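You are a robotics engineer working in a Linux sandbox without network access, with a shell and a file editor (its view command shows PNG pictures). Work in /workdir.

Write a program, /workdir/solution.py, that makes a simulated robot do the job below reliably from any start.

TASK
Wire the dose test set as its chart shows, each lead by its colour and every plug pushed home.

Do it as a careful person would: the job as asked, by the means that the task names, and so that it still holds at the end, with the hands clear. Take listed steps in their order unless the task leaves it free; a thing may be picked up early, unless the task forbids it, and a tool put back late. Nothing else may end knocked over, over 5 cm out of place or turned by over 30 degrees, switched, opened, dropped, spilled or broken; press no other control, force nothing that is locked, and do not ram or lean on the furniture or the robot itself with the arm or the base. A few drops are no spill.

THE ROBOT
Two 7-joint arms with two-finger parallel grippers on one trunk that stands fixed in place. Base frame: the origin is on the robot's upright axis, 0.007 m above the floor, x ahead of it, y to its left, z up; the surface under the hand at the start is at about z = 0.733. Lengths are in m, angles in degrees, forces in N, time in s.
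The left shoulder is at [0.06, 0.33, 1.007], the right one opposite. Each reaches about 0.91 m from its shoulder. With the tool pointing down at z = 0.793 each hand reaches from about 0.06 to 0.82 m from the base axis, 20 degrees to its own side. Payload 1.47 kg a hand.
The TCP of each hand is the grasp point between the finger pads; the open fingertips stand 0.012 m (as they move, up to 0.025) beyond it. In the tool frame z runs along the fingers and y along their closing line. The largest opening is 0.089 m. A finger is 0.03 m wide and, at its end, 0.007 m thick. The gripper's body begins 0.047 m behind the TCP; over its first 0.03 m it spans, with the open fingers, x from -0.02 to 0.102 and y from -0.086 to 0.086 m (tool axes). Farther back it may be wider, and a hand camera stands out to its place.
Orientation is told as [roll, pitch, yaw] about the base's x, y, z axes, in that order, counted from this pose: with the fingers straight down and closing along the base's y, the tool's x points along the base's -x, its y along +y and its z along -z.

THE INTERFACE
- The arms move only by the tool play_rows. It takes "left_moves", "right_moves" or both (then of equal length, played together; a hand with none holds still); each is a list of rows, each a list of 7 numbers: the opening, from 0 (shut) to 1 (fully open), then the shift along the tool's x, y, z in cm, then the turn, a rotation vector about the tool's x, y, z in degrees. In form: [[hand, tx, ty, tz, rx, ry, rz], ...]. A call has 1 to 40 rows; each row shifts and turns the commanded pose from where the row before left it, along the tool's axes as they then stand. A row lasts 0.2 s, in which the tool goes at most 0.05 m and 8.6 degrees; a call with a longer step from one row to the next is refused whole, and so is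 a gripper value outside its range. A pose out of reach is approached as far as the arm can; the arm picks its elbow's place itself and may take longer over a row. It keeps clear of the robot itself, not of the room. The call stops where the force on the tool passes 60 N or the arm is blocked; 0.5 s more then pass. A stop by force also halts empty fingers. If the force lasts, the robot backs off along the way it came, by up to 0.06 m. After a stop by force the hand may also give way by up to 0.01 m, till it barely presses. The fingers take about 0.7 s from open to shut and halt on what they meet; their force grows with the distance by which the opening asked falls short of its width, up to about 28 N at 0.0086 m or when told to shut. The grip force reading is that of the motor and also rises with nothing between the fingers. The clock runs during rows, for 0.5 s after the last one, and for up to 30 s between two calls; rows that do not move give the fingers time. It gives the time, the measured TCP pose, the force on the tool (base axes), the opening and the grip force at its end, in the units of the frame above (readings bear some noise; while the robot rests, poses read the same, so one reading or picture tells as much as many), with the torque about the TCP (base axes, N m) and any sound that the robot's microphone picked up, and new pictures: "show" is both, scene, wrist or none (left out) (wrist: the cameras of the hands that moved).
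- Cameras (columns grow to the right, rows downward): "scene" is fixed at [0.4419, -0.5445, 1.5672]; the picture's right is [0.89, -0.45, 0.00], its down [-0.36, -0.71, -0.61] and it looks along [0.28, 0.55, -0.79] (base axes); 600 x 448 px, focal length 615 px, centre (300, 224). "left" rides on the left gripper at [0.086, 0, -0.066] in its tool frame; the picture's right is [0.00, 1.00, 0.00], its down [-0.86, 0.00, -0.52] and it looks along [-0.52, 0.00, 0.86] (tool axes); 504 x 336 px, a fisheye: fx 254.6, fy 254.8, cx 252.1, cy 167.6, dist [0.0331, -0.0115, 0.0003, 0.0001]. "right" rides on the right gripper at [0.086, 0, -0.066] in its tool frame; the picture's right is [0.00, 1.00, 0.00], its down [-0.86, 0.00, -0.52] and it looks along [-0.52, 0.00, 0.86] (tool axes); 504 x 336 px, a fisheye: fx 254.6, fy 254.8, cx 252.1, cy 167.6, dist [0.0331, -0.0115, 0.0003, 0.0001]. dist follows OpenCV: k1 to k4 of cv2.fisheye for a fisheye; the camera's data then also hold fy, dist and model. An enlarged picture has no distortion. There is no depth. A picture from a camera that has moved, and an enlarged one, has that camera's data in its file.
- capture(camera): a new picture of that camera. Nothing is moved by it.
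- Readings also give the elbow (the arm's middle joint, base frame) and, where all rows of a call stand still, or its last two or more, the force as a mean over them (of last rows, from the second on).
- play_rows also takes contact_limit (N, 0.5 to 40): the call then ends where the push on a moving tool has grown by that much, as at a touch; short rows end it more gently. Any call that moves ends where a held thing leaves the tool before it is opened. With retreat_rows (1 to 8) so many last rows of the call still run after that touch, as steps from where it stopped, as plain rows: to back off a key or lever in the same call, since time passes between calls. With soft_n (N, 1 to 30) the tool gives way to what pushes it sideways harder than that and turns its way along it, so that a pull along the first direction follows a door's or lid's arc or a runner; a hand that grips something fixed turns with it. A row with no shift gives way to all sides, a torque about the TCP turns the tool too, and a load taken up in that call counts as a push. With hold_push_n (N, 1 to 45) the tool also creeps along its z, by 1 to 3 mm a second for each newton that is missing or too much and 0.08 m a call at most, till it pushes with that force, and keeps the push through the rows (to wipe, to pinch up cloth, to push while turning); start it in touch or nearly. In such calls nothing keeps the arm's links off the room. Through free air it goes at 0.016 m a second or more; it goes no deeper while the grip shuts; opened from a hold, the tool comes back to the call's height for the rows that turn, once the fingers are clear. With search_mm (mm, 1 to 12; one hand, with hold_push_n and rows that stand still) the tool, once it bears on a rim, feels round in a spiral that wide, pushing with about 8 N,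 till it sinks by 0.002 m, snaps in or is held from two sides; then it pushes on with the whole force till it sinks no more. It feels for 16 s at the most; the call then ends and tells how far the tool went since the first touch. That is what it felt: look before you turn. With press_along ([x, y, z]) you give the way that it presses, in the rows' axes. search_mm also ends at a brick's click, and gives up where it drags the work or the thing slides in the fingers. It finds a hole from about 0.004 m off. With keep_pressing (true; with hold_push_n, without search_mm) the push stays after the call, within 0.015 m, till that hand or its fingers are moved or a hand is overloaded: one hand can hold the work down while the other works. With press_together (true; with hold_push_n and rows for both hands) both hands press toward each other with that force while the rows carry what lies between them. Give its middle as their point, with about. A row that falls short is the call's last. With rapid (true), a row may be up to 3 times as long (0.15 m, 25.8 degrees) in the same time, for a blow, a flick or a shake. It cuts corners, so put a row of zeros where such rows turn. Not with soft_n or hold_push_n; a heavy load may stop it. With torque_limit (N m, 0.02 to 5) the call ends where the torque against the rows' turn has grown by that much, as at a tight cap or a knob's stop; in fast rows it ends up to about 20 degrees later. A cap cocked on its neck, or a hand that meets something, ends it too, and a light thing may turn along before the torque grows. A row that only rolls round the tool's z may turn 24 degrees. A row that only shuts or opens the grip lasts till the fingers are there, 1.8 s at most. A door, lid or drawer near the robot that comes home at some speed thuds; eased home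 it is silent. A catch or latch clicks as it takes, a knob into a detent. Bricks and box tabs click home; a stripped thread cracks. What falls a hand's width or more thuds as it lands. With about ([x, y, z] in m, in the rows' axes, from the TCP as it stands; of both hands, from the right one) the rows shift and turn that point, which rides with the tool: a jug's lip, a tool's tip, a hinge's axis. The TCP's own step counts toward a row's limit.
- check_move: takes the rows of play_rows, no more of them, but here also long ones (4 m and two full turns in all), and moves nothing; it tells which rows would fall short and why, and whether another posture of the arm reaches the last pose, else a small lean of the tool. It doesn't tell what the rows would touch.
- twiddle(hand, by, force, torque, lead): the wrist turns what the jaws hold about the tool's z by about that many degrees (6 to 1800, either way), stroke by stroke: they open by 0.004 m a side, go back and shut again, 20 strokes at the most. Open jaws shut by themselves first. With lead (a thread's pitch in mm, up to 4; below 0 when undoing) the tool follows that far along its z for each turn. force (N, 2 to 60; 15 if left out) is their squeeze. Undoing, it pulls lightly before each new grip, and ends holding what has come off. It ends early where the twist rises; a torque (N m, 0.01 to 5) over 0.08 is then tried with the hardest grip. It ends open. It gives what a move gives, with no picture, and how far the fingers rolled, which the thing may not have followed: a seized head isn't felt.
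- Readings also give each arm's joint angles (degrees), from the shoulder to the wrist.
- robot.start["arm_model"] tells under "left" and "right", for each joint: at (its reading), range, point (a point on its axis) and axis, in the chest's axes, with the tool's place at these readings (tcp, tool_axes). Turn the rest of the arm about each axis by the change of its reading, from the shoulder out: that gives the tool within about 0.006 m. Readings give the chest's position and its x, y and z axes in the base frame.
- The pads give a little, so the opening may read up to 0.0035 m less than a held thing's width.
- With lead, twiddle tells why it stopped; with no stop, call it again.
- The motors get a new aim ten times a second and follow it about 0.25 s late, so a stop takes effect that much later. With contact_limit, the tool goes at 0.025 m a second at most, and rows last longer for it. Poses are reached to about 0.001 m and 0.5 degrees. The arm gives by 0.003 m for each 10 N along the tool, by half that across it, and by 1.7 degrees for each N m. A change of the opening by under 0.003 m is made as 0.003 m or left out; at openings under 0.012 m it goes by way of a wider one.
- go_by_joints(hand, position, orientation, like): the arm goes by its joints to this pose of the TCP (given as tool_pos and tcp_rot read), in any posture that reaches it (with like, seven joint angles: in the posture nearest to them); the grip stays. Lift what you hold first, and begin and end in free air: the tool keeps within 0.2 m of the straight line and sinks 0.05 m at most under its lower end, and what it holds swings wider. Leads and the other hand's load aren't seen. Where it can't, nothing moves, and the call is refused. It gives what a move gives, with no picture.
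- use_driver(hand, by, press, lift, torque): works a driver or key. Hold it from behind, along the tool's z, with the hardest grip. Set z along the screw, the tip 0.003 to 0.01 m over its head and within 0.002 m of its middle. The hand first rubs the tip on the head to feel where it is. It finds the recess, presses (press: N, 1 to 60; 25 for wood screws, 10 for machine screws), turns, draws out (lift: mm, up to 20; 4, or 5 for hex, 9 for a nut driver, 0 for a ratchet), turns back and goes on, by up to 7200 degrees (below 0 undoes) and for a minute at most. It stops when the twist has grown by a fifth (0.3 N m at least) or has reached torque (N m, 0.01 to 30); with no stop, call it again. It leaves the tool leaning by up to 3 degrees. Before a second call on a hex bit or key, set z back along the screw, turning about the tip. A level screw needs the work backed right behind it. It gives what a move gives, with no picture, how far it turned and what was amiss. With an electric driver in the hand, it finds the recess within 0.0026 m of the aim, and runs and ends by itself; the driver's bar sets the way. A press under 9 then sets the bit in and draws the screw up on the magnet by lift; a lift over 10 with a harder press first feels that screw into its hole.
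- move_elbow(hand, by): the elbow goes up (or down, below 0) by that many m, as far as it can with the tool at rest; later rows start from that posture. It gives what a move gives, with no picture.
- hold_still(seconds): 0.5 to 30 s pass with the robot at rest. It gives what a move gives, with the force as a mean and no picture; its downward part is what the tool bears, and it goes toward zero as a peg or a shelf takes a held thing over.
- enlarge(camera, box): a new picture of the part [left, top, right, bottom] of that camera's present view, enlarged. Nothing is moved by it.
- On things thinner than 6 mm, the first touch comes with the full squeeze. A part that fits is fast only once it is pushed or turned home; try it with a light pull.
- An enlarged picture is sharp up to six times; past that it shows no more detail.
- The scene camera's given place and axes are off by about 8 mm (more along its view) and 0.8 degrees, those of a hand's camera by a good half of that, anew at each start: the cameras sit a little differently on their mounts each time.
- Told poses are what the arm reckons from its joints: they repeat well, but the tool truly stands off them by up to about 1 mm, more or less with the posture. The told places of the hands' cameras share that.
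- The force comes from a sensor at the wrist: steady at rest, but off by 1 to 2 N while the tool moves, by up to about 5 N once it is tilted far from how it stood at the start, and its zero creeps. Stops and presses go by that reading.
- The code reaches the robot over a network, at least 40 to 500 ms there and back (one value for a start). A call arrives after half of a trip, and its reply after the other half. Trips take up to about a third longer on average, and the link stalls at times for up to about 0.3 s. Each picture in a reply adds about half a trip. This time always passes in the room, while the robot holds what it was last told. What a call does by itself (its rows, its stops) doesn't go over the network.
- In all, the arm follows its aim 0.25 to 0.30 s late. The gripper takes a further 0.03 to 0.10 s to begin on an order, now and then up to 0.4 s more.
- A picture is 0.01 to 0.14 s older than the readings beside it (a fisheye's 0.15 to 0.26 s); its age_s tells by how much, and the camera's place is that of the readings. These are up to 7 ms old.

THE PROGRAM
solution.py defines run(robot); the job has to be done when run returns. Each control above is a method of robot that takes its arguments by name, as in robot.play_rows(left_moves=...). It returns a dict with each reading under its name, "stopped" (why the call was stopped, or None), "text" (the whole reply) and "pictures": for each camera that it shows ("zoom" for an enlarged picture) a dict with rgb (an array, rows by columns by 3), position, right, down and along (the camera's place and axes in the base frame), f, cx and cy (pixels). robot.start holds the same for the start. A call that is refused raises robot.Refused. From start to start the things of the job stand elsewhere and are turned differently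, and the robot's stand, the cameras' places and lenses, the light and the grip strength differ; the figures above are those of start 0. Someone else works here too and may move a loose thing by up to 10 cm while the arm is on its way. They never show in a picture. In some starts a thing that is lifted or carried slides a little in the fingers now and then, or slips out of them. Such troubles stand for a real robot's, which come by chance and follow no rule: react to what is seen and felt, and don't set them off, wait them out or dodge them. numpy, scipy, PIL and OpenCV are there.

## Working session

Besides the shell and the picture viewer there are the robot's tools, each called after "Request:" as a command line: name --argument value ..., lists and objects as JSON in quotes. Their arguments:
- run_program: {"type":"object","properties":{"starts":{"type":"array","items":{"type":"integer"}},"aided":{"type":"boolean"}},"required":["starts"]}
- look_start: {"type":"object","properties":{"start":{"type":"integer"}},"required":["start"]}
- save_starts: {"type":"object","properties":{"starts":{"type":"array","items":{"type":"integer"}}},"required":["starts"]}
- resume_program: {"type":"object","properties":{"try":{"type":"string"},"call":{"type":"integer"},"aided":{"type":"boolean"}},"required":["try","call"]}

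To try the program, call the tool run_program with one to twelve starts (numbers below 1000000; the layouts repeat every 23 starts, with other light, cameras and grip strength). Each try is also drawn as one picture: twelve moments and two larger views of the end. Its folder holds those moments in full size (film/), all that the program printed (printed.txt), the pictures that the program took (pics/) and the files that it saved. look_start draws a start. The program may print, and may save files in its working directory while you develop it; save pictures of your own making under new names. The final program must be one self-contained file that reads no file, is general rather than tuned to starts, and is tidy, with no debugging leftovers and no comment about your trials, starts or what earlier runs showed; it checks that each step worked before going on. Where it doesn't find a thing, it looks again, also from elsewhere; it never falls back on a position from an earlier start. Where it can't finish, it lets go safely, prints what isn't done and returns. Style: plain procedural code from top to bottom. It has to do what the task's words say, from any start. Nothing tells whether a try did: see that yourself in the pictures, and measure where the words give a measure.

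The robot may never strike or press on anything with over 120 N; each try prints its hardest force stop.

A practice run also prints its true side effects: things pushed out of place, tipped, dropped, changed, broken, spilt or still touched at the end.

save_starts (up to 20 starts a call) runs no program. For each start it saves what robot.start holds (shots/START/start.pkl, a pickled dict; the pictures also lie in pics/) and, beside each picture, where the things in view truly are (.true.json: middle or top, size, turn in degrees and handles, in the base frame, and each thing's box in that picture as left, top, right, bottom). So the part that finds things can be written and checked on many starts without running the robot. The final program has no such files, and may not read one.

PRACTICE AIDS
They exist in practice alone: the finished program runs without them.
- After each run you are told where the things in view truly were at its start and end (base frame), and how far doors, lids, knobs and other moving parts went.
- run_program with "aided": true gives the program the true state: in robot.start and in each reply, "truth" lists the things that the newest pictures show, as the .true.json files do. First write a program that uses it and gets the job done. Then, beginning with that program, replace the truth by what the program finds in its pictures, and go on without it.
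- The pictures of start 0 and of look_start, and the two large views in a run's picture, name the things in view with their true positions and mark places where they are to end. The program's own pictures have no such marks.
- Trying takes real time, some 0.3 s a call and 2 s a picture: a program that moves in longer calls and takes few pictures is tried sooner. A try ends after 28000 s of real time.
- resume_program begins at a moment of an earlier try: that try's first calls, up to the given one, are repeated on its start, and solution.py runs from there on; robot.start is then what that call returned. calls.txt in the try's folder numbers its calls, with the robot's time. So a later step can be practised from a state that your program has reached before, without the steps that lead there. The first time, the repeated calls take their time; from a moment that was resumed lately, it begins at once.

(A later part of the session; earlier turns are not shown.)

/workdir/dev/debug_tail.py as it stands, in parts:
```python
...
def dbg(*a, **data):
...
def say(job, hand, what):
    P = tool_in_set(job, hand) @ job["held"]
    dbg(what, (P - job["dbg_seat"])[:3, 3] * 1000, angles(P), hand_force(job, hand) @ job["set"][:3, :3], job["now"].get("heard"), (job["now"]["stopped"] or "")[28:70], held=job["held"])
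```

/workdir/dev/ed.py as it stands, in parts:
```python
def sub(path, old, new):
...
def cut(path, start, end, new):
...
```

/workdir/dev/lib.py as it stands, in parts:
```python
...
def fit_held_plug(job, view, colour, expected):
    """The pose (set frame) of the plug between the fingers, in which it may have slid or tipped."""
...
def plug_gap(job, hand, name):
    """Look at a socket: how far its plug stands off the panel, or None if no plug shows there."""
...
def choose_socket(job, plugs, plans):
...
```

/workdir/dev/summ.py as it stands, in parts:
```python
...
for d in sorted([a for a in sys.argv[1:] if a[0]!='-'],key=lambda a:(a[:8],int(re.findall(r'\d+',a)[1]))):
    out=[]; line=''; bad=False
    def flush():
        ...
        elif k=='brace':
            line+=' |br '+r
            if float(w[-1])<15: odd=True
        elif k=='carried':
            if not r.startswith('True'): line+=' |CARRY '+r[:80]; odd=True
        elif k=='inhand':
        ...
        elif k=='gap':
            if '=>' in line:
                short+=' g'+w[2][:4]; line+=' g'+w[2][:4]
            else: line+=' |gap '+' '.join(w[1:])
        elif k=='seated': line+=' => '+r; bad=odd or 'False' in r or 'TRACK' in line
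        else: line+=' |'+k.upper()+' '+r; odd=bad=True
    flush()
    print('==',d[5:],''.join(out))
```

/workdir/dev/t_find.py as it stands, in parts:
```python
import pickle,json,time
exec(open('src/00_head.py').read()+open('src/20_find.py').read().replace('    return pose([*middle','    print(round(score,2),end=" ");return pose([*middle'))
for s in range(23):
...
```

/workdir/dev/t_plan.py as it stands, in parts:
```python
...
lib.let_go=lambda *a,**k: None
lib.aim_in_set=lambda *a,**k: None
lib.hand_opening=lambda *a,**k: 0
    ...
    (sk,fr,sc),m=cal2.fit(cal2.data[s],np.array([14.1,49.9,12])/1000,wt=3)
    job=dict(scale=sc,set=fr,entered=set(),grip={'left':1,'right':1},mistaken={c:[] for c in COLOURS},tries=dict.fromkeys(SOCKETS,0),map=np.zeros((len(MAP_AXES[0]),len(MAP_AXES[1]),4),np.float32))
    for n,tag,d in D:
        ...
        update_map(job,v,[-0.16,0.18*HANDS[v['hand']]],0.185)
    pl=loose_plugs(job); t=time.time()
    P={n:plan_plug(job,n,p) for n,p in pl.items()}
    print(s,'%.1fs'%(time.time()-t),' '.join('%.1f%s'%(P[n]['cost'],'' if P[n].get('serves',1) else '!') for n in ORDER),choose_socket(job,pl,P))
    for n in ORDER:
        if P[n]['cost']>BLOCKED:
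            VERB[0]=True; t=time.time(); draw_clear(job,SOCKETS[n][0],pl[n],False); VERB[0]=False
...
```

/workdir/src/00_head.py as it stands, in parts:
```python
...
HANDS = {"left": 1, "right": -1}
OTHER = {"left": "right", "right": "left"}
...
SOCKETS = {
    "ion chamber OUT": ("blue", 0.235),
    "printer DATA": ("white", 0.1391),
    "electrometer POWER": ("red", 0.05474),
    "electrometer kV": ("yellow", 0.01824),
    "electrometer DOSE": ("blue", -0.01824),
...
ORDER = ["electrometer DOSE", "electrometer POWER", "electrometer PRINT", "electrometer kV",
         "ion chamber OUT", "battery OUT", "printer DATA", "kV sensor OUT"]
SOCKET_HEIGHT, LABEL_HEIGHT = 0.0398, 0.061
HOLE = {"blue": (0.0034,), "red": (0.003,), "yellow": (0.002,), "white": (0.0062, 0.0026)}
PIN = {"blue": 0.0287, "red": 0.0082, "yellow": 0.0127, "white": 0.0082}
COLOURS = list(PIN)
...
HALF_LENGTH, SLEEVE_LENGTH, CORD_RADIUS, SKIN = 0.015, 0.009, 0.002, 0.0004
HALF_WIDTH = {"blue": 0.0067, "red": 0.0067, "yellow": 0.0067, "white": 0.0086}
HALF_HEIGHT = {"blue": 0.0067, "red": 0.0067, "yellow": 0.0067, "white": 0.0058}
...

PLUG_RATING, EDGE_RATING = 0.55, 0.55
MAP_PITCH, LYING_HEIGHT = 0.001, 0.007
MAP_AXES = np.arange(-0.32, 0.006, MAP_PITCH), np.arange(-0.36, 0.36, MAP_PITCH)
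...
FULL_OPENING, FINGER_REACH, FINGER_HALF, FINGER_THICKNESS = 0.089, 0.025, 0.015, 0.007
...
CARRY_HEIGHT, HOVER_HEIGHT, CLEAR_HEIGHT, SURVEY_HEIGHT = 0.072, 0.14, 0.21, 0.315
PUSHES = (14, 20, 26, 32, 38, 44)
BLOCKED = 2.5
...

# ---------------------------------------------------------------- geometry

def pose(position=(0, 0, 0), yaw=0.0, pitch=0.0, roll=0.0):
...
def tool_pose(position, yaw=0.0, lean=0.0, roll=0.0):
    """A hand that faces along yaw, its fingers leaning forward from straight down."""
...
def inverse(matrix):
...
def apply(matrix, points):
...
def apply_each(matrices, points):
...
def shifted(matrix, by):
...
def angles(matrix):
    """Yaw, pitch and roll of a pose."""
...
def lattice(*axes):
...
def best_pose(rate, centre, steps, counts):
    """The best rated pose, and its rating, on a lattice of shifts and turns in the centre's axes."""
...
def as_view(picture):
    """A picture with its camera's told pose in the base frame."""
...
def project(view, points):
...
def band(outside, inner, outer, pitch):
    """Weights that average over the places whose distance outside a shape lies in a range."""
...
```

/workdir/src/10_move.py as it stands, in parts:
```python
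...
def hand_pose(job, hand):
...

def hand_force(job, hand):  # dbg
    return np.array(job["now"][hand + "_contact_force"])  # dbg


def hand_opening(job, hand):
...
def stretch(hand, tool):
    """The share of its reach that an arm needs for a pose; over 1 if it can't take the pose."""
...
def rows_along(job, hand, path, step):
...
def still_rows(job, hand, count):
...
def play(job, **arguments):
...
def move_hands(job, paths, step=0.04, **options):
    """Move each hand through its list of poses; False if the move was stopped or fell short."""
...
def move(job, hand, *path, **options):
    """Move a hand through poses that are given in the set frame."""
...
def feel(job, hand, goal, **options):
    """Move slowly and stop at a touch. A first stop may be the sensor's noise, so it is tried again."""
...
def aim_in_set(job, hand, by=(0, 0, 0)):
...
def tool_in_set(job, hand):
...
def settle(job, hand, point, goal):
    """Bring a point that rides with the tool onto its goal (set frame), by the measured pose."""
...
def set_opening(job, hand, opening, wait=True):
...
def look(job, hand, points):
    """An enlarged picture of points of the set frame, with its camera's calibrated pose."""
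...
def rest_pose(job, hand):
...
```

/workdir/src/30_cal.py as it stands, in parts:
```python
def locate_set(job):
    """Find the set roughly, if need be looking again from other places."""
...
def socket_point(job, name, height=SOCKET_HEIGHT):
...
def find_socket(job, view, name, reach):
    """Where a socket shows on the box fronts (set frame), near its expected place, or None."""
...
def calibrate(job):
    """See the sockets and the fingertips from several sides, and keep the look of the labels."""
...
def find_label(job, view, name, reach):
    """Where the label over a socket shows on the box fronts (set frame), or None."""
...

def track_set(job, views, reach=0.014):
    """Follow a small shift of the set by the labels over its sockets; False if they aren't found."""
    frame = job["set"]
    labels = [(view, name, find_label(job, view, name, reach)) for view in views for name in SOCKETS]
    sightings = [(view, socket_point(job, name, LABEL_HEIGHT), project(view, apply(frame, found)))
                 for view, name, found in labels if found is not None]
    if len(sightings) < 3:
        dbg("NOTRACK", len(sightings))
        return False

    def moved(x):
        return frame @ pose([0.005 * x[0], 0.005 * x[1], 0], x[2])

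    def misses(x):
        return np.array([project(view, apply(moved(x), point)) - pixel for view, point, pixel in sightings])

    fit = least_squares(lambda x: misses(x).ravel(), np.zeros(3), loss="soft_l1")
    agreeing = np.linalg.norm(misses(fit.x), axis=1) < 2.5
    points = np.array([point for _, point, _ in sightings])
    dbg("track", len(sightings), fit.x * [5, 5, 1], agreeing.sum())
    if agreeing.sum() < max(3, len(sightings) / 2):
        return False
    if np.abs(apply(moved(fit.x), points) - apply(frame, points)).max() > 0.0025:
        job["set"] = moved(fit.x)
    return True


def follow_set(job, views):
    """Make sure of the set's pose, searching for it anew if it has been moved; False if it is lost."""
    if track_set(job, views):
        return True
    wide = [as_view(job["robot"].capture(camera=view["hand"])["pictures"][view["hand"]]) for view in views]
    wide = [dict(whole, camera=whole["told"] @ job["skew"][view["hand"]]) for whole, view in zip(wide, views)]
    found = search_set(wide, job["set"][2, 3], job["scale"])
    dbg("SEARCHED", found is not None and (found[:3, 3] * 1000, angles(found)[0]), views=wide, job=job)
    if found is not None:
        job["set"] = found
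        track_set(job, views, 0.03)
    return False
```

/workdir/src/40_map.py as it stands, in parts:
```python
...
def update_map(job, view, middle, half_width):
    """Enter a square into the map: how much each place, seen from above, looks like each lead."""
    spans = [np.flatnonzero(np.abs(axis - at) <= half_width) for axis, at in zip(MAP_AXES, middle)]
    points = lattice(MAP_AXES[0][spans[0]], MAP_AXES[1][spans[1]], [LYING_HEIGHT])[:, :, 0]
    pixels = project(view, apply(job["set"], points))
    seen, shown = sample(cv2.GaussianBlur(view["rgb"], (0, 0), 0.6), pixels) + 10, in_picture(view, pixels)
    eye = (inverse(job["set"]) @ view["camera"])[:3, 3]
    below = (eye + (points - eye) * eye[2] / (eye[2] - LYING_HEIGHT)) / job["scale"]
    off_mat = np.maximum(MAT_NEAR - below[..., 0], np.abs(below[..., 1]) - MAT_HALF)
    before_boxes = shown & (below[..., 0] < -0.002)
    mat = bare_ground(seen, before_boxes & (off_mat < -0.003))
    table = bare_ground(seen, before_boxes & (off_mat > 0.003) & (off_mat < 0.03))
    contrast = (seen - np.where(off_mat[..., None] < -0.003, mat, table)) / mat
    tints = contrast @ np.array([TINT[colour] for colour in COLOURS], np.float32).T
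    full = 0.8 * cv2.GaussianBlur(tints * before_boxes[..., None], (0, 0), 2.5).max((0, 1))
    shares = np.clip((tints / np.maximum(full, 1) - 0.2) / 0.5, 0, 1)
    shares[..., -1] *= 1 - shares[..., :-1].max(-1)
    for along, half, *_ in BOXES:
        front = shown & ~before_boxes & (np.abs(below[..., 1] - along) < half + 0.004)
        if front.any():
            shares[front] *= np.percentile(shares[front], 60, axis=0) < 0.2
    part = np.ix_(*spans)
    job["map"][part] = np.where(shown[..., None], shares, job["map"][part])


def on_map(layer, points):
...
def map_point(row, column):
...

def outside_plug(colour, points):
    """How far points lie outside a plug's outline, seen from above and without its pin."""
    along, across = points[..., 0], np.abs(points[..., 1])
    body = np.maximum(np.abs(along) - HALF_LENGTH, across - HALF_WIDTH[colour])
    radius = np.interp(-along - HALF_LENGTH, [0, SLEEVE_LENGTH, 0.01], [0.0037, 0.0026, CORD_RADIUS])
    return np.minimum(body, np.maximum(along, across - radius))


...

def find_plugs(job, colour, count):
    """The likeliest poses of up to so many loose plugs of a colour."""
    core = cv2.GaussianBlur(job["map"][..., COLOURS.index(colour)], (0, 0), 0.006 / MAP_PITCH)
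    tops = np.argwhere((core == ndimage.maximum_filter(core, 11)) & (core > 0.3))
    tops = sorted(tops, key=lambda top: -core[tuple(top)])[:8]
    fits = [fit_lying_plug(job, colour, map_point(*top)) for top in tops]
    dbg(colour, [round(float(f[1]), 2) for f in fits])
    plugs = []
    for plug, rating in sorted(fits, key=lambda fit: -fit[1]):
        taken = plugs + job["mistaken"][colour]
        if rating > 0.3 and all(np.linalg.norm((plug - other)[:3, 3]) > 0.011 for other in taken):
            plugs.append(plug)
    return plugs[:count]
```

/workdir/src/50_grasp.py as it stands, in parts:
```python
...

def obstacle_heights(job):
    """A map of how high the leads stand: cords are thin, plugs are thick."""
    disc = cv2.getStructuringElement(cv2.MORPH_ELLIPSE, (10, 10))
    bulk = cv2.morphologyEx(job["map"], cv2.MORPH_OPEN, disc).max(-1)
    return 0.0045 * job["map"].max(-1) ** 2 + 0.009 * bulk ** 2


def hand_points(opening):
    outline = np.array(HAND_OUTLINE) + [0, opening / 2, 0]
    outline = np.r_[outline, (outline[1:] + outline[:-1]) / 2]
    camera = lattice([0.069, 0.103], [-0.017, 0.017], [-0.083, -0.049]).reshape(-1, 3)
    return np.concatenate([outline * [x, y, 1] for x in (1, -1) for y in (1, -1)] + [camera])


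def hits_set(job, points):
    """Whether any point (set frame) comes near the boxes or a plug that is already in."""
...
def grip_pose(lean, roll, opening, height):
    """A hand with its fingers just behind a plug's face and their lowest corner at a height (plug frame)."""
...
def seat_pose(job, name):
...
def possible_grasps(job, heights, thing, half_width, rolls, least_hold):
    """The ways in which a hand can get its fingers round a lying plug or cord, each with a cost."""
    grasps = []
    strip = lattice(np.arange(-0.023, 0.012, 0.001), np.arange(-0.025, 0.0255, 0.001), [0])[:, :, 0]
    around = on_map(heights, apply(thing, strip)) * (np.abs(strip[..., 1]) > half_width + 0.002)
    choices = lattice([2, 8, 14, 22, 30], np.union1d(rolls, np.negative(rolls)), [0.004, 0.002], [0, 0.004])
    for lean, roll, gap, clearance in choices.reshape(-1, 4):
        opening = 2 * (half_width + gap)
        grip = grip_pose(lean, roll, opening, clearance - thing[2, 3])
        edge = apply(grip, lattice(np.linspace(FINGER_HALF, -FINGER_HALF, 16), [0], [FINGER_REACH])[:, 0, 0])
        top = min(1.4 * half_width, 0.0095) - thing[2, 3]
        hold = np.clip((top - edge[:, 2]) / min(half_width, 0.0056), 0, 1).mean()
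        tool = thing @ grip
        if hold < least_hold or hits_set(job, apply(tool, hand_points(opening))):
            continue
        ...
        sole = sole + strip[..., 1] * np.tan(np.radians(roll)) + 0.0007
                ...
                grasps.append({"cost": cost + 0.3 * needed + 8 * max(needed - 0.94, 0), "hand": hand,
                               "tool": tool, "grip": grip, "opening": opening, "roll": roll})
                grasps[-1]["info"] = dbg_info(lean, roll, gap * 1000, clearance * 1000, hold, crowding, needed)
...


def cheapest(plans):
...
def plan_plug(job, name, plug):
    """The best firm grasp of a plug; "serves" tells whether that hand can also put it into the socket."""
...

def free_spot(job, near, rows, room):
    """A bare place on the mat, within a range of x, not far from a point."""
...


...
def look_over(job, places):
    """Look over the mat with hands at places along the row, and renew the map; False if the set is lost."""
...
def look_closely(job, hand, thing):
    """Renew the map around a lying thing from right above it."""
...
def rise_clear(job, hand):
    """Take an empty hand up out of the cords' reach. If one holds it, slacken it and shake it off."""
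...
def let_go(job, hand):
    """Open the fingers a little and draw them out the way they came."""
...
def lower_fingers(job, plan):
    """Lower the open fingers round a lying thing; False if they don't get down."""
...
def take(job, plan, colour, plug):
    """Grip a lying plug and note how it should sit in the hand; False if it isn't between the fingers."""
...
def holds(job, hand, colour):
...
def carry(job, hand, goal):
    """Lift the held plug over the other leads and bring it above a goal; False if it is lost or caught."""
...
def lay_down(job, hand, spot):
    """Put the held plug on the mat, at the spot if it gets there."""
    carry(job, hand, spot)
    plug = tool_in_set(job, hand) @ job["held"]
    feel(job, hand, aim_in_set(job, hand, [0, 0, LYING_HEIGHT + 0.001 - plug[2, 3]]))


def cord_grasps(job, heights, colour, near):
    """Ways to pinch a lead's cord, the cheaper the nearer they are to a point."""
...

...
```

View /workdir/view/show.png

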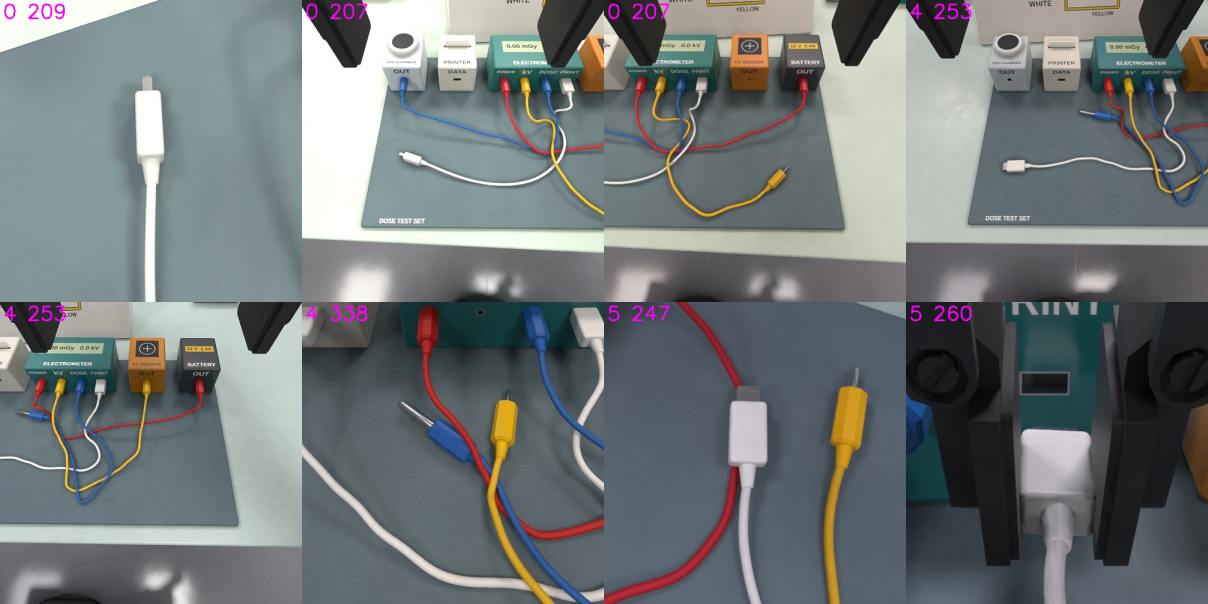

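```bash
cd /workdir; cp -r src dev/src_009; python3 - <<'E'
import sys; sys.path.insert(0,'dev')
from ed import *
sub('00_head.py','PUSHES = (14, 20, 26, 32, 38, 44)','PUSHES, HOLD_DOWN, HOLD_BACK = (14, 20, 26, 32, 38, 44), 35, 13')
sub('00_head.py','PLUG_RATING, EDGE_RATING = 0.55, 0.55','PLUG_RATING, EDGE_RATING = 0.55, 0.62')
sub('10_move.py','''def hand_force(job, hand):  # dbg
    return np.array(job["now"][hand + "_contact_force"])  # dbg
''','''def hand_force(job, hand):
    """The force on a hand, in the set's axes."""
    return job["now"][hand + "_contact_force"] @ job["set"][:3, :3]
''')
# tracking
cut('30_cal.py','def track_set','def follow_set','''def track_set(job, views, reach=0.014):
    """Follow a small shift of the set by the labels over its sockets; False if they aren't found."""
    frame = job["set"]
    labels = [(view, name, find_label(job, view, name, reach)) for view in views for name in SOCKETS]
    sightings = [(view, socket_point(job, name, LABEL_HEIGHT), project(view, apply(frame, found)))
                 for view, name, found in labels if found is not None]
    if len(sightings) < 3 * len(views):
        dbg("NOTRACK", len(sightings))
        return False

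    def moved(x):
        return frame @ pose([0.005 * x[0], 0.005 * x[1], 0], x[2])

    def misses(x):
        return np.array([project(view, apply(moved(x), point)) - pixel for view, point, pixel in sightings])

    fit = least_squares(lambda x: misses(x).ravel(), np.zeros(3), loss="soft_l1", f_scale=3)
    error = np.median(np.linalg.norm(misses(fit.x), axis=1))
    points = np.array([point for _, point, _ in sightings])
    dbg("track", len(sightings), fit.x * [5, 5, 1], error)
    if error > 5:
        return False
    if np.abs(apply(moved(fit.x), points) - apply(frame, points)).max() > 0.007 / len(views):
        job["set"] = moved(fit.x)
    return True


''')
# map
sub('40_map.py','''    part = np.ix_(*spans)
''','''    level = (eye + (points - eye) * (eye[2] - SOCKET_HEIGHT) / (eye[2] - LYING_HEIGHT)) / job["scale"]
    for name in job["entered"]:
        shares[(level[..., 0] > -0.04) & (np.abs(level[..., 1] - SOCKETS[name][1]) < 0.013)] = 0
    part = np.ix_(*spans)
''')
cut('40_map.py','def outside_plug','def find_plugs','''def outside_plug(half_width, points):
    """How far points lie outside a plug's outline, seen from above and without its pin."""
    along, across = points[..., 0], np.abs(points[..., 1])
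    body = np.maximum(np.abs(along) - HALF_LENGTH, across - half_width)
    radius = np.interp(-along - HALF_LENGTH, [0, SLEEVE_LENGTH, 0.01], [0.0037, 0.0026, CORD_RADIUS])
    return np.minimum(body, np.maximum(along, across - radius))


def outline_rater(job, colour, half_width):
    """A function that rates plug poses (set frame) by how their outline agrees with the map."""
    points = lattice(np.arange(-0.032, 0.02, 0.001), np.arange(-0.013, 0.0135, 0.001), [0]).reshape(-1, 3)
    if colour == "white":
        points = points[(points[:, 0] < HALF_LENGTH) | (np.abs(points[:, 1]) > 0.72 * half_width)]
    outside = outside_plug(half_width, points)
    weights = band(outside, -0.005, 0, 0.001) - band(outside, 0, 0.004, 0.001)
    points, weights = job["scale"] * points[weights != 0], weights[weights != 0]
    layer = job["map"][..., COLOURS.index(colour)].copy()
    return lambda poses: on_map(layer, apply_each(poses, points)) @ weights


def fit_lying_plug(job, colour, spot):
    """The pose (set frame) of the plug that the map shows near a spot, flat or on its side, and its rating."""
    fits = []
    for half_width in {HALF_WIDTH[colour], HALF_HEIGHT[colour]}:
        rate = outline_rater(job, colour, half_width)
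        rough, _ = best_pose(rate, pose(spot), [0.002, 0.002, 0, 0, 0, 10], [4, 4, 0, 0, 0, 9])
        fits += [best_pose(rate, rough @ pose(yaw=turn), [0.0007, 0.0005, 0, 0, 0, 1.5], [7, 3, 0, 0, 0, 6])
                 for turn in (0, 180)]
    return max(fits, key=lambda fit: fit[1])


''')
# grasping
cut('50_grasp.py','def obstacle_heights','def hand_points','''def obstacle_heights(job):
    """A map of how high the leads stand: cords are thin, plugs and their pins are higher."""
    disc = cv2.getStructuringElement(cv2.MORPH_ELLIPSE, (10, 10))
    bulk = cv2.morphologyEx(job["map"], cv2.MORPH_OPEN, disc).max(-1)
    heights = 0.0045 * job["map"].max(-1) ** 2 + 0.009 * bulk ** 2
    for name, plug in job["loose"].items():
        colour = SOCKETS[name][0]
        along, across, _ = np.moveaxis(apply(inverse(plug), lattice(*MAP_AXES, [0])[:, :, 0]), -1, 0)
        heights[(along > HALF_LENGTH) & (along < HALF_LENGTH + PIN[colour]) & (abs(across) < HOLE[colour][0])] = 0.009
    return heights


''')
sub('50_grasp.py','''        top = min(1.4 * half_width, 0.0095) - thing[2, 3]
        hold = np.clip((top - edge[:, 2]) / min(half_width, 0.0056), 0, 1).mean()
''','''        hold = np.clip(0.45 - edge[:, 2] / min(half_width, 0.0056), 0, 1).mean()
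''')
sub('50_grasp.py',', "opening": opening, "roll": roll})',', "opening": opening})')
cut('50_grasp.py','def free_spot','# ------','''def free_spot(job, near, room, depths, sides=(-0.24, 0.24)):
    """A place on the mat with bare room around it, not far from a point and within ranges of x and y."""
    spots = lattice(np.arange(*sorted(depths), 0.004), np.arange(*sorted(sides), 0.004), [0])[:, :, 0] * job["scale"]
    crowding = on_map(cv2.GaussianBlur(obstacle_heights(job), (0, 0), room / MAP_PITCH), spots)
    cost = 100 * crowding + np.linalg.norm((spots - near)[..., :2], axis=-1)
    return spots[np.unravel_index(cost.argmin(), cost.shape)]


''')
cut('50_grasp.py','def cord_grasps',None,'''def tip_over(job, hand, side):
    """Push a flat plug that stands on its narrow side between the fingers over, by its top."""
    set_opening(job, hand, 0.02)
    feel(job, hand, aim_in_set(job, hand, [0, 0, 0.012]))
    set_opening(job, hand, 0.04)
    feel(job, hand, aim_in_set(job, hand, [0, 0, 0.002]) @ pose([0, 0.03 * side, 0]), step=0.003)


def cord_grasps(job, heights, colour, near):
    """Ways to pinch a lead's cord, the cheaper the nearer they are to a point."""
    layer, plans = job["map"][..., COLOURS.index(colour)], []
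    cord = np.array([map_point(*place) for place in np.argwhere((layer > 0.7) & (heights < 0.006))]).reshape(-1, 3)
    cord = cord[np.linalg.norm(cord - near, axis=1) > 0.03]
    for point in cord[np.argsort(np.linalg.norm(cord - near, axis=1))[40:500:30]]:
        piece = cord[np.linalg.norm(cord - point, axis=1) < 0.012]
        way = np.linalg.svd(piece - piece.mean(0), full_matrices=False)[2][0]
        middle = pose([*piece.mean(0)[:2], 2 * CORD_RADIUS], np.degrees(np.arctan2(way[1], way[0])))
        plans += [dict(plan, cost=plan["cost"] + 20 * np.linalg.norm(point - near), toward=point)
                  for plan in grasps_around(job, heights, middle, 2 * CORD_RADIUS, 4, 0.6)]
    return plans


def grasps_around(job, heights, middle, half_width, most_roll, least_hold):
    """Grasps with the fingers' middle at a pose, the hand facing either way."""
    things = [middle @ pose(yaw=turn) @ pose([0.0055, 0, 0]) for turn in (0, 180)]
    return [plan for thing in things
            for plan in possible_grasps(job, heights, thing, half_width, range(0, most_roll + 1, 4), least_hold)]


def draw_clear(job, colour, plug, by_cord):
    """Bring a plug that can't be gripped well where it lies to a free place, by whatever part can be had."""
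    heights, middle = obstacle_heights(job), plug[:3, 3]
    plans = cord_grasps(job, heights, colour, middle)
    body, sleeve, long_pin = (0, HALF_WIDTH[colour], 8), (-0.032, 0.004, 28), (0.033, 0.004, 28)
    for along, half_width, most_roll in [body, sleeve] + [long_pin] * (PIN[colour] > 0.02):
        part = plug @ pose([along, 0, 0])
        plans += [dict(plan, cost=plan["cost"] + 2 * by_cord, toward=middle)
                  for plan in grasps_around(job, heights, part, half_width * job["scale"], most_roll, 0.35)]
    plan = cheapest(plans)
    dbg("draw", colour, plan["cost"], plan.get("hand"), plan.get("info"), apply(inverse(plug), apply(plan.get("tool", plug), [0, 0, 0.02]))[:2] * 1000)
    if plan["cost"] == np.inf:
        return
    hand = plan["hand"]
    if lower_fingers(job, plan):
        set_opening(job, hand, 0)
        near = middle + np.clip(plan["toward"] - middle, -0.04, 0.04)
        spot = free_spot(job, near, 0.012, (-0.19, -0.077)) + [0, 0, LYING_HEIGHT + 0.002]
        turn = np.clip(np.clip(angles(plug)[0], -80, 80) - angles(plug)[0], -45, 45)
        goals = [pose(spot, share * turn) @ aim_in_set(job, hand, -middle) for share in (1, 0.5, 0)]
        goal = next((goal for goal in goals if stretch(hand, job["set"] @ goal) < 1
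                     and not hits_set(job, apply(goal, hand_points(plan["opening"])))), goals[-1])
        path = [shifted(end, [0, 0, 0.012]) for end in (aim_in_set(job, hand), goal)]
        dbg("shift", (spot - middle)[:2] * 1000, hand_opening(job, hand) * 1000)
        if move(job, hand, *path, goal, contact_limit=7):
            job["mistaken"][colour].clear()
        if job["now"]["stopped"]: dbg("DRAWSTOP", job["now"]["stopped"][:60])  # dbg
    let_go(job, hand)
''')
E
cat > src/60_plug.py <<'E'


# ---------------------------------------------------------------- plugging in

def look_from_side(job, hand, name):
    """Look over the mat with the free hand, beside the one that works at a socket."""
    return look_over(job, {hand: SOCKETS[name][1] + 0.18 * HANDS[hand]})


def bear(job, hand, way, force, rows, **options):
    """Play rows while pushing with a force along a way (set frame)."""
    way = (job["set"][:3, :3] @ way @ hand_pose(job, hand)[:3, :3]).tolist()
    play(job, **{hand + "_moves": rows}, hold_push_n=force, press_along=way, **options)


def hold_set_down(job, hand, name):
    """Press the free hand's fingers on the mat, near the line of a socket, and draw them back a
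    little, so that a push at that socket doesn't shift the set; False if they don't get down."""
    side, along = HANDS[hand], SOCKETS[name][1]
    view = look(job, hand, lattice([-0.28, -0.12], [along - 0.02 * side, along + 0.16 * side], [0]))
    update_map(job, view, [-0.2, along + 0.08 * side], 0.08)
    spot = free_spot(job, [-0.21, along, 0], 0.008, (-0.218, -0.18), along + side * np.array([0.04, 0.14]))
    tool = tool_pose(spot, roll=-25 * side) @ pose([0, 0, -FINGER_REACH])
    set_opening(job, hand, 0, wait=False)
    if move(job, hand, shifted(tool, [0, 0.02 * side, 0.085])):
        feel(job, hand, tool)
    dbg("brace", (spot - [0, along, 0])[:2] * 1000, (tool_in_set(job, hand) - tool)[2, 3] * 1000, view=view)
    if (tool_in_set(job, hand) - tool)[2, 3] > 0.009:
        return False
    drawn = np.zeros(3)
    for _ in range(3):
        goal = job["set"] @ aim_in_set(job, hand, drawn)
        rows = rows_along(job, hand, [goal], 0.004) + still_rows(job, hand, 4)
        bear(job, hand, [0, 0, -1], HOLD_DOWN, rows, keep_pressing=True)
        job["aim"][hand] = goal
        drawn = GIVE * (hand_force(job, hand) - [HOLD_BACK, 0, 0]) * [1, 1, 0]
        dbg("held", hand_force(job, hand))
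    job["aim"][hand] = shifted(goal, [0, 0, -GIVE * HOLD_DOWN])
    return True


def lift_off_set(job, hand):
    move(job, hand, shifted(tool_in_set(job, hand), [0, 0, 0.005]), step=0.008)
    feel(job, hand, aim_in_set(job, hand, [0, 0.03 * HANDS[hand], 0.06]))
    rise_clear(job, hand)


def press(job, hand, force, **options):
    """Push toward the boxes with a force; gives how far the plug's face should then be from them."""
    bear(job, hand, [1, 0, 0], force, still_rows(job, hand, 6), **options)
    job["aim"][hand] = hand_pose(job, hand)
    say(job, hand, "search" if "search_mm" in options else "push %d" % force)  # dbg
    return (job["seat"] - tool_in_set(job, hand) @ job["held"])[0, 3]


def push_home(job, hand, name):
    """With the set held down, push ever harder, to one step beyond the plug's snap, or till the
    fingers slide on. False if the pin only bears on the socket's rim."""
    rim = PIN[SOCKETS[name][0]] * job["scale"] - 0.0035
    for force in PUSHES if hold_set_down(job, OTHER[hand], name) else PUSHES[:2]:
        had_snapped = job["snapped"]
        gap = press(job, hand, force, soft_n=2)
        if had_snapped or gap < -0.006 or (force >= 20 and gap > rim):
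            break
    press(job, hand, 1, soft_n=2)
    lift_off_set(job, OTHER[hand])
    return job["snapped"] or gap <= rim


def socket_in_space(job, view, name):
    """Where a socket is. One that shows too high or low is mostly farther or nearer: its height is known."""
    found = find_socket(job, view, name, 0.007)
    if found is None:
        return None
    sight = found - (inverse(job["set"]) @ view["camera"])[:3, 3]
    return found + 0.75 * sight * (socket_point(job, name) - found)[2] / sight[2]


def line_up(job, hand, name):
    """See how the held plug sits and bring its pin right before the socket; False if that can't be done."""
    colour, seat = SOCKETS[name][0], seat_pose(job, name)
    pin = PIN[colour] * job["scale"]
    waiting, tip = shifted(seat, [-pin - 0.012, 0, -0.01]), [HALF_LENGTH + pin, 0, 0]
    for _ in range(3):
        feel(job, hand, waiting @ inverse(job["held"]))
        if not holds(job, hand, colour):
            return False
        view = look(job, hand, [apply(waiting, [-0.03, 0, -0.008]), socket_point(job, name, LABEL_HEIGHT)])
        tool = inverse(job["set"]) @ view["told"] @ inverse(job["mount"][hand])
        plug, rating = fit_held_plug(job, view, colour, tool @ job["held"])
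        socket = socket_in_space(job, view, name)
        dbg("inhand", rating, (plug - tool @ job["held"])[:3, 3] * 1000, angles(plug)[1], None if socket is None else (socket - socket_point(job, name))[:2] * 1000, view=view, held=job["held"], name=name, job=job)
        if rating > EDGE_RATING:
            job["held"] = inverse(tool) @ plug
        fingers = apply(seat @ inverse(job["held"]), hand_points(hand_opening(job, hand)))
        if hits_set(dict(job, entered=()), fingers - [0.002, 0, 0]):
            dbg("SLID")
            return False
        if socket is not None:
            job["seat"] = shifted(seat, socket - socket_point(job, name))
            before = shifted(job["seat"], [-pin - 0.004, 0, 0])
            arrived = feel(job, hand, before @ inverse(job["held"]), step=0.005)
            settle(job, hand, apply(job["held"], tip), apply(before, tip))
            return arrived
        waiting = shifted(waiting, [-0.008, 0, 0])
    return False


def plug_in(job, hand, name):
    """Put the held plug into its socket and push it home; False if the pin doesn't go in."""
    pin = PIN[SOCKETS[name][0]] * job["scale"]
    feel(job, hand, shifted(seat_pose(job, name), [-pin - 0.016, 0, 0.03]) @ inverse(job["held"]))
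    for attempt in range(3):
        if not line_up(job, hand, name):
            break
        say(job, hand, "aligned")  # dbg
        move(job, hand, aim_in_set(job, hand, [pin + 0.002, 0, 0]), step=0.002, contact_limit=5)
        if press(job, hand, 8, soft_n=2) > pin - 0.003 and attempt > 0:
            press(job, hand, 8, search_mm=3)
        if push_home(job, hand, name):
            return True
        feel(job, hand, aim_in_set(job, hand, [-0.012, 0, 0]))
        look_from_side(job, OTHER[hand], name)
    return False


def push_from_behind(job, hand, name):
    """Push on the back of a plug that is only part of the way in, with the fingers round its sleeve."""
    job["seat"] = seat_pose(job, name)
    plug = shifted(job["seat"], [-job["entered"][name], 0, 0])
    grips = [pose([0.002 - 2 * HALF_LENGTH, 0, 0]) @ grip_pose(lean, 0, 0.018, -0.005) for lean in (0, 8, 16, 24)]
    grip = min(grips, key=lambda grip: max(stretch(hand, job["set"] @ plug @ grip), 0.95))
    job["held"] = pose([0.003, 0, 0]) @ inverse(grip)
    if lower_fingers(job, {"hand": hand, "tool": plug @ grip, "opening": 0.018}):
        set_opening(job, hand, 0.0085)
        press(job, hand, 6, soft_n=2)
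        look_from_side(job, OTHER[hand], name)
        push_home(job, hand, name)
        set_opening(job, hand, 0.02)
    let_go(job, hand)
E
cat > src/90_main.py <<'E'


# ---------------------------------------------------------------- the job

def nearer_hand(along):
    return "left" if along > 0 else "right"


def check_sockets(job, names):
    """Look whether plugs are in these sockets, and note how far each stands off its panel."""
    for name in list(names):
        job["entered"][name] = plug_gap(job, nearer_hand(SOCKETS[name][1]), name)
        if job["entered"][name] is None:
            del job["entered"][name]
            job["snaps"].discard(name)


def is_home(job, name):
    return job["entered"].get(name, np.inf) < (0.0025 if name in job["snaps"] else 0.0003)


def loose_plugs(job):
    """The plugs that lie about, by the socket that each is to go into."""
    plugs = {}
    for colour in COLOURS:
        names = [name for name in SOCKETS if SOCKETS[name][0] == colour and name not in job["entered"]]
        found = sorted(find_plugs(job, colour, len(names)) if names else [], key=lambda plug: -plug[1, 3])
        if len(found) < len(names) and found and found[0][1, 3] < 0:
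            names.reverse()
        plugs.update(zip(names, found))
    return plugs


def plugs_covered(job, name):
    """How many other loose plugs the cord would hang over, once this socket is filled."""
    ends = [SOCKETS[end][1] for end in [*job["entered"], name] if SOCKETS[end][0] == SOCKETS[name][0]]
    return sum(min(ends) - 0.04 < plug[1, 3] < max(ends) + 0.04 and plug[0, 3] > np.ptp(ends) / 2 - 0.275
               for other, plug in job["loose"].items() if other != name)


def next_socket(job):
    """The socket to work on: in order, unless its plug is hemmed in or its cord would cover other plugs."""
    def rank(name):
        if name in job["entered"]:
            return 0
        if name not in job["loose"]:
            return 100 + job["tries"][name]
        cost = min(plan_plug(job, name, job["loose"][name])["cost"], 1 if SOCKETS[name][0] == "blue" else 4)
        return cost + 0.5 * ORDER.index(name) + 1.5 * plugs_covered(job, name) + 0.4 * job["tries"][name]

    names = [name for name in ORDER if not is_home(job, name)
             and (job["pushes"][name] < 2 if name in job["entered"] else job["tries"][name] < 9)]
    return min(names, key=rank, default=None)


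def fetch_stray(job, colour):
    """Draw a lead whose plug doesn't show toward the middle of the mat, by its outermost part."""
    layer = job["map"][:np.searchsorted(MAP_AXES[0], -0.06), :, COLOURS.index(colour)]
    cord = [map_point(*place) for place in np.argwhere(cv2.blur(layer, (3, 3)) > 0.8)]
    dbg("plug", "stray", colour)
    if cord:
        end = pose(max(cord, key=lambda point: np.hypot(2 * (point[0] + 0.1), point[1])))
        look_closely(job, nearer_hand(end[1, 3]), end)
        draw_clear(job, colour, end, by_cord=True)


def wire_one(job, name):
    """Take a plug and put it into its socket; where that can't be done yet, lay it out better."""
    colour, rough = SOCKETS[name][0], job["loose"][name]
    look_closely(job, plan_plug(job, name, rough).get("hand", nearer_hand(rough[1, 3])), rough)
    fits = {other: fit_lying_plug(job, SOCKETS[other][0], plug[:3, 3]) for other, plug in job["loose"].items()}
    job["loose"] = {other: plug for other, (plug, _) in fits.items()}
    plug, rating = fits[name]
    plan = plan_plug(job, name, plug)
    dbg("plug", name, rating, plug[:2, 3] * 1000, angles(plug)[0], plan["cost"], plan.get("hand"), plan.get("info"), plug=plug, name=name, job=job)
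    if rating < PLUG_RATING:
        job["mistaken"][colour].append(rough)
        return
    if plan["cost"] == np.inf or job["tries"][name] % 4 == 0:
        draw_clear(job, colour, plug, by_cord=job["tries"][name] % 3 == 0)
        return
    hand = plan["hand"]
    spot = pose(free_spot(job, [-0.12, 0.6 * SOCKETS[name][1], 0], 0.014, (-0.19, -0.09)))
    if not take(job, plan, colour, plug):
        if abs(hand_opening(job, hand) - 2 * HALF_HEIGHT[colour] * job["scale"]) < 0.0015:
            dbg("TIP")
            tip_over(job, hand, (-1) ** job["tries"][name])
    elif not plan["serves"]:
        lay_down(job, hand, spot)
    elif not carry(job, hand, seat_pose(job, name)):
        lay_down(job, hand, plug)
    elif look_from_side(job, OTHER[hand], name) and plug_in(job, hand, name):
        job["entered"][name] = np.inf
    else:
        move_hands(job, {OTHER[hand]: [rest_pose(job, OTHER[hand])]})
        lay_down(job, hand, spot)
    let_go(job, hand)


def wire_set(job):
    """Look, then work on one socket, until all plugs are home or nothing more can be tried."""
    while look_over(job, {hand: 0.15 * side for hand, side in HANDS.items()}):
        check_sockets(job, job["entered"])
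        job["loose"] = loose_plugs(job)
        check_sockets(job, SOCKETS.keys() - job["entered"].keys() - job["loose"].keys())
        name = next_socket(job)
        if name is None or sum(job["tries"].values()) > 20:
            return
        job["snapped"] = False
        job["pushes" if name in job["entered"] else "tries"][name] += 1
        if name in job["entered"]:
            dbg("plug", "finish", name)
            push_from_behind(job, nearer_hand(SOCKETS[name][1]), name)
        elif name in job["loose"]:
            wire_one(job, name)
        else:
            fetch_stray(job, SOCKETS[name][0])
        if job["snapped"] and name in job["entered"]:
            job["snaps"].add(name)
        dbg("seated", job["snapped"], name in job["entered"])


def run(robot):
    job = {"robot": robot, "now": robot.start, "scale": 1.0, "snapped": False,
           "entered": {}, "snaps": set(), "loose": {}, "mistaken": {colour: [] for colour in COLOURS},
           "tries": dict.fromkeys(SOCKETS, 0), "pushes": dict.fromkeys(SOCKETS, 0),
           "map": np.zeros((len(MAP_AXES[0]), len(MAP_AXES[1]), len(COLOURS)), np.float32)}
    job["aim"] = {hand: hand_pose(job, hand) for hand in HANDS}
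    job["grip"] = {hand: 1.0 for hand in HANDS}
    job["lens"] = {hand: as_view(robot.start["pictures"][hand]) for hand in HANDS}
    job["mount"] = {hand: inverse(job["aim"][hand]) @ job["lens"][hand]["told"] for hand in HANDS}
    job["skew"] = {hand: np.eye(4) for hand in HANDS}
    if any(locate_set(job) and calibrate(job) for _ in range(3)):
        wire_set(job)
    print("not done:", [name for name in SOCKETS if not is_home(job, name)], sum(job["tries"].values()), sum(job["pushes"].values()))
E
python3 - <<'E'
import sys; sys.path.insert(0,'/workdir/dev')
from ed import *
sub('00_head.py','PUSHES, HOLD_DOWN, HOLD_BACK = (14, 20, 26, 32, 38, 44), 35, 13','PUSHES, HOLD_DOWN, HOLD_BACK, GIVE = (14, 20, 26, 32, 38, 44), 35, 13, 0.00045')
sub('50_grasp.py','''    """Put the held plug on the mat, at the spot if it gets there."""
    carry(job, hand, spot)
    plug = tool_in_set(job, hand) @ job["held"]
    feel(job, hand, aim_in_set(job, hand, [0, 0, LYING_HEIGHT + 0.001 - plug[2, 3]]))
''','''    """Put the plug on the mat if it is still held, at the spot if it gets there."""
    if hand_opening(job, hand) > CORD_RADIUS:
        carry(job, hand, spot)
        plug = tool_in_set(job, hand) @ job["held"]
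        feel(job, hand, aim_in_set(job, hand, [0, 0, LYING_HEIGHT + 0.001 - plug[2, 3]]))
''')
s=open('/workdir/dev/debug_tail.py').read().replace('dbg_seat','seat'); open('/workdir/dev/debug_tail.py','w').write(s)
s=open('/workdir/dev/t_plan.py').read().replace('entered=set()','entered={},pushes={},snaps=set(),now={"stopped":None}').replace('pl=loose_plugs(job)','pl=job["loose"]=loose_plugs(job)').replace('choose_socket(job,pl,P)','next_socket(job)').replace('>BLOCKED','==np.inf').replace("lib.aim_in_set=lambda *a,**k: None","lib.aim_in_set=lambda *a,**k: np.eye(4)\nlib.move=lambda *a,**k: None"); open('/workdir/dev/t_plan.py','w').write(s)
s=open('/workdir/dev/summ.py').read()
s=s.replace('''            line+=' |br '+r
            if float(w[-1])<15: odd=True
''','''            line+=' |br '+r
            if float(w[-1])>6: odd=True
        elif k=='held': line=re.sub(r' F\\[[^]]*\\]$','',line)+' F'+r
''').replace('''            if '=>' in line:
                short+=' g'+w[2][:4]; line+=' g'+w[2][:4]
            else: line+=' |gap '+' '.join(w[1:])
''','''            gaps[w[0]]='%.1f'%float(w[2])
            if float(w[2])>2.0 or float(w[-1])<0.75 or w[1]=='False': line+=' |GAP '+r; bad=True
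''').replace("out=[]; line=''","gaps={}; out=[]; line=''").replace("print('==',d[5:],''.join(out))","print('==',d[5:],''.join(out),'gaps',*gaps.values())")
open('/workdir/dev/summ.py','w').write(s)
E
sh dev/mk.sh; python3 dev/t_plan.py | sed -E 's/([0-9]\.[0-9]{2})[0-9]+/\1/g' | sed -z 's/\n   dbg shift/ shift/g'
```

```text
0 0.6s 1.1 0.8 inf 0.7 0.7 0.9 0.8 1.0 electrometer DOSE
   dbg draw white 0.67 right 8 0 4 0 1 0.06 0.70 [-32.5   0. ] shift [-17.7 -47.6] 0
1 0.6s 1.6 0.9 0.7 1.7 1.1 0.8 0.9 0.8 electrometer DOSE
2 0.6s inf 0.9 0.7 0.8 inf 0.8 0.8 0.8 electrometer DOSE
   dbg draw blue 0.84 right 2 0 4 4 0.99 0 0.62 [32.8 -0. ] shift [-14.3  37. ] 0
   dbg draw blue 1.45 left 2 16 4 0 0.99 0 0.63 [33.2  0.7] shift [-41.7  28.8] 0
3 0.5s inf 0.9 0.9 1.0 inf 0.8 0.8 2.1 electrometer DOSE
   dbg draw blue 0.99 right 14 4 4 0 0.77 0 0.73 [-32.8  -0.2] shift [-60.9  29.7] 0
   dbg draw blue 1.05 left 8 8 4 0 0.93 0 0.75 [33.5  0.3] shift [-38.3  53.3] 0
4 0.6s 0.9 1.2 1.4 1.4 inf 0.8 1.1 1.1 electrometer DOSE
   dbg draw blue 0.88 right 8 4 4 0 0.99 0 0.94 [33.5  0.1] shift [-55.4 -10.6] 0
5 0.5s 1.1 0.8 inf 0.9 0.8 0.8 0.8 inf electrometer DOSE
   dbg draw white 1.75 right 22 -8 4 0 0.43 0.02 0.87 [-32.8   0.7] shift [ 38.  -15.4] 0
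   dbg draw yellow 0.84 right 8 -4 4 0 0.99 0.03 0.69 [-31.5  -0.1] shift [-21.6 -37. ] 0
6 0.6s inf 0.7 1.0 0.9 1.3 1.0 0.8 0.8 electrometer DOSE
   dbg draw blue 1.81 right 2 20 4 0 0.78 0 0.81 [-32.2  -1.2] shift [-58.1 -17.1] 0
7 0.5s inf 0.8 1.1 0.9 inf 1.2 0.8 0.7 electrometer DOSE
   dbg draw blue 0.86 right 2 0 4 4 0.99 1.32e-05 0.66 [32.8  0. ] shift [-25.7  33.4] 0
   dbg draw blue 1.46 left 2 16 4 0 0.99 0 0.66 [33.2  0.7] shift [-49.2 -23.7] 0
8 0.6s 0.8 0.8 0.8 1.9 0.8 0.8 1.9 0.9 electrometer DOSE
9 0.6s 1.2 0.8 0.8 2.6 1.0 0.9 2.5 0.8 electrometer DOSE
10 0.7s inf 1.0 0.8 0.8 1.3 0.8 0.8 0.9 electrometer DOSE
   dbg draw blue 1.48 right 2 16 4 0 0.99 0.00 0.73 [-32.2  -0.7] shift [-52.7 -37.5] 0
11 0.6s 2.6 0.9 1.3 0.8 1.5 1.0 0.8 1.0 electrometer DOSE
1.21
```

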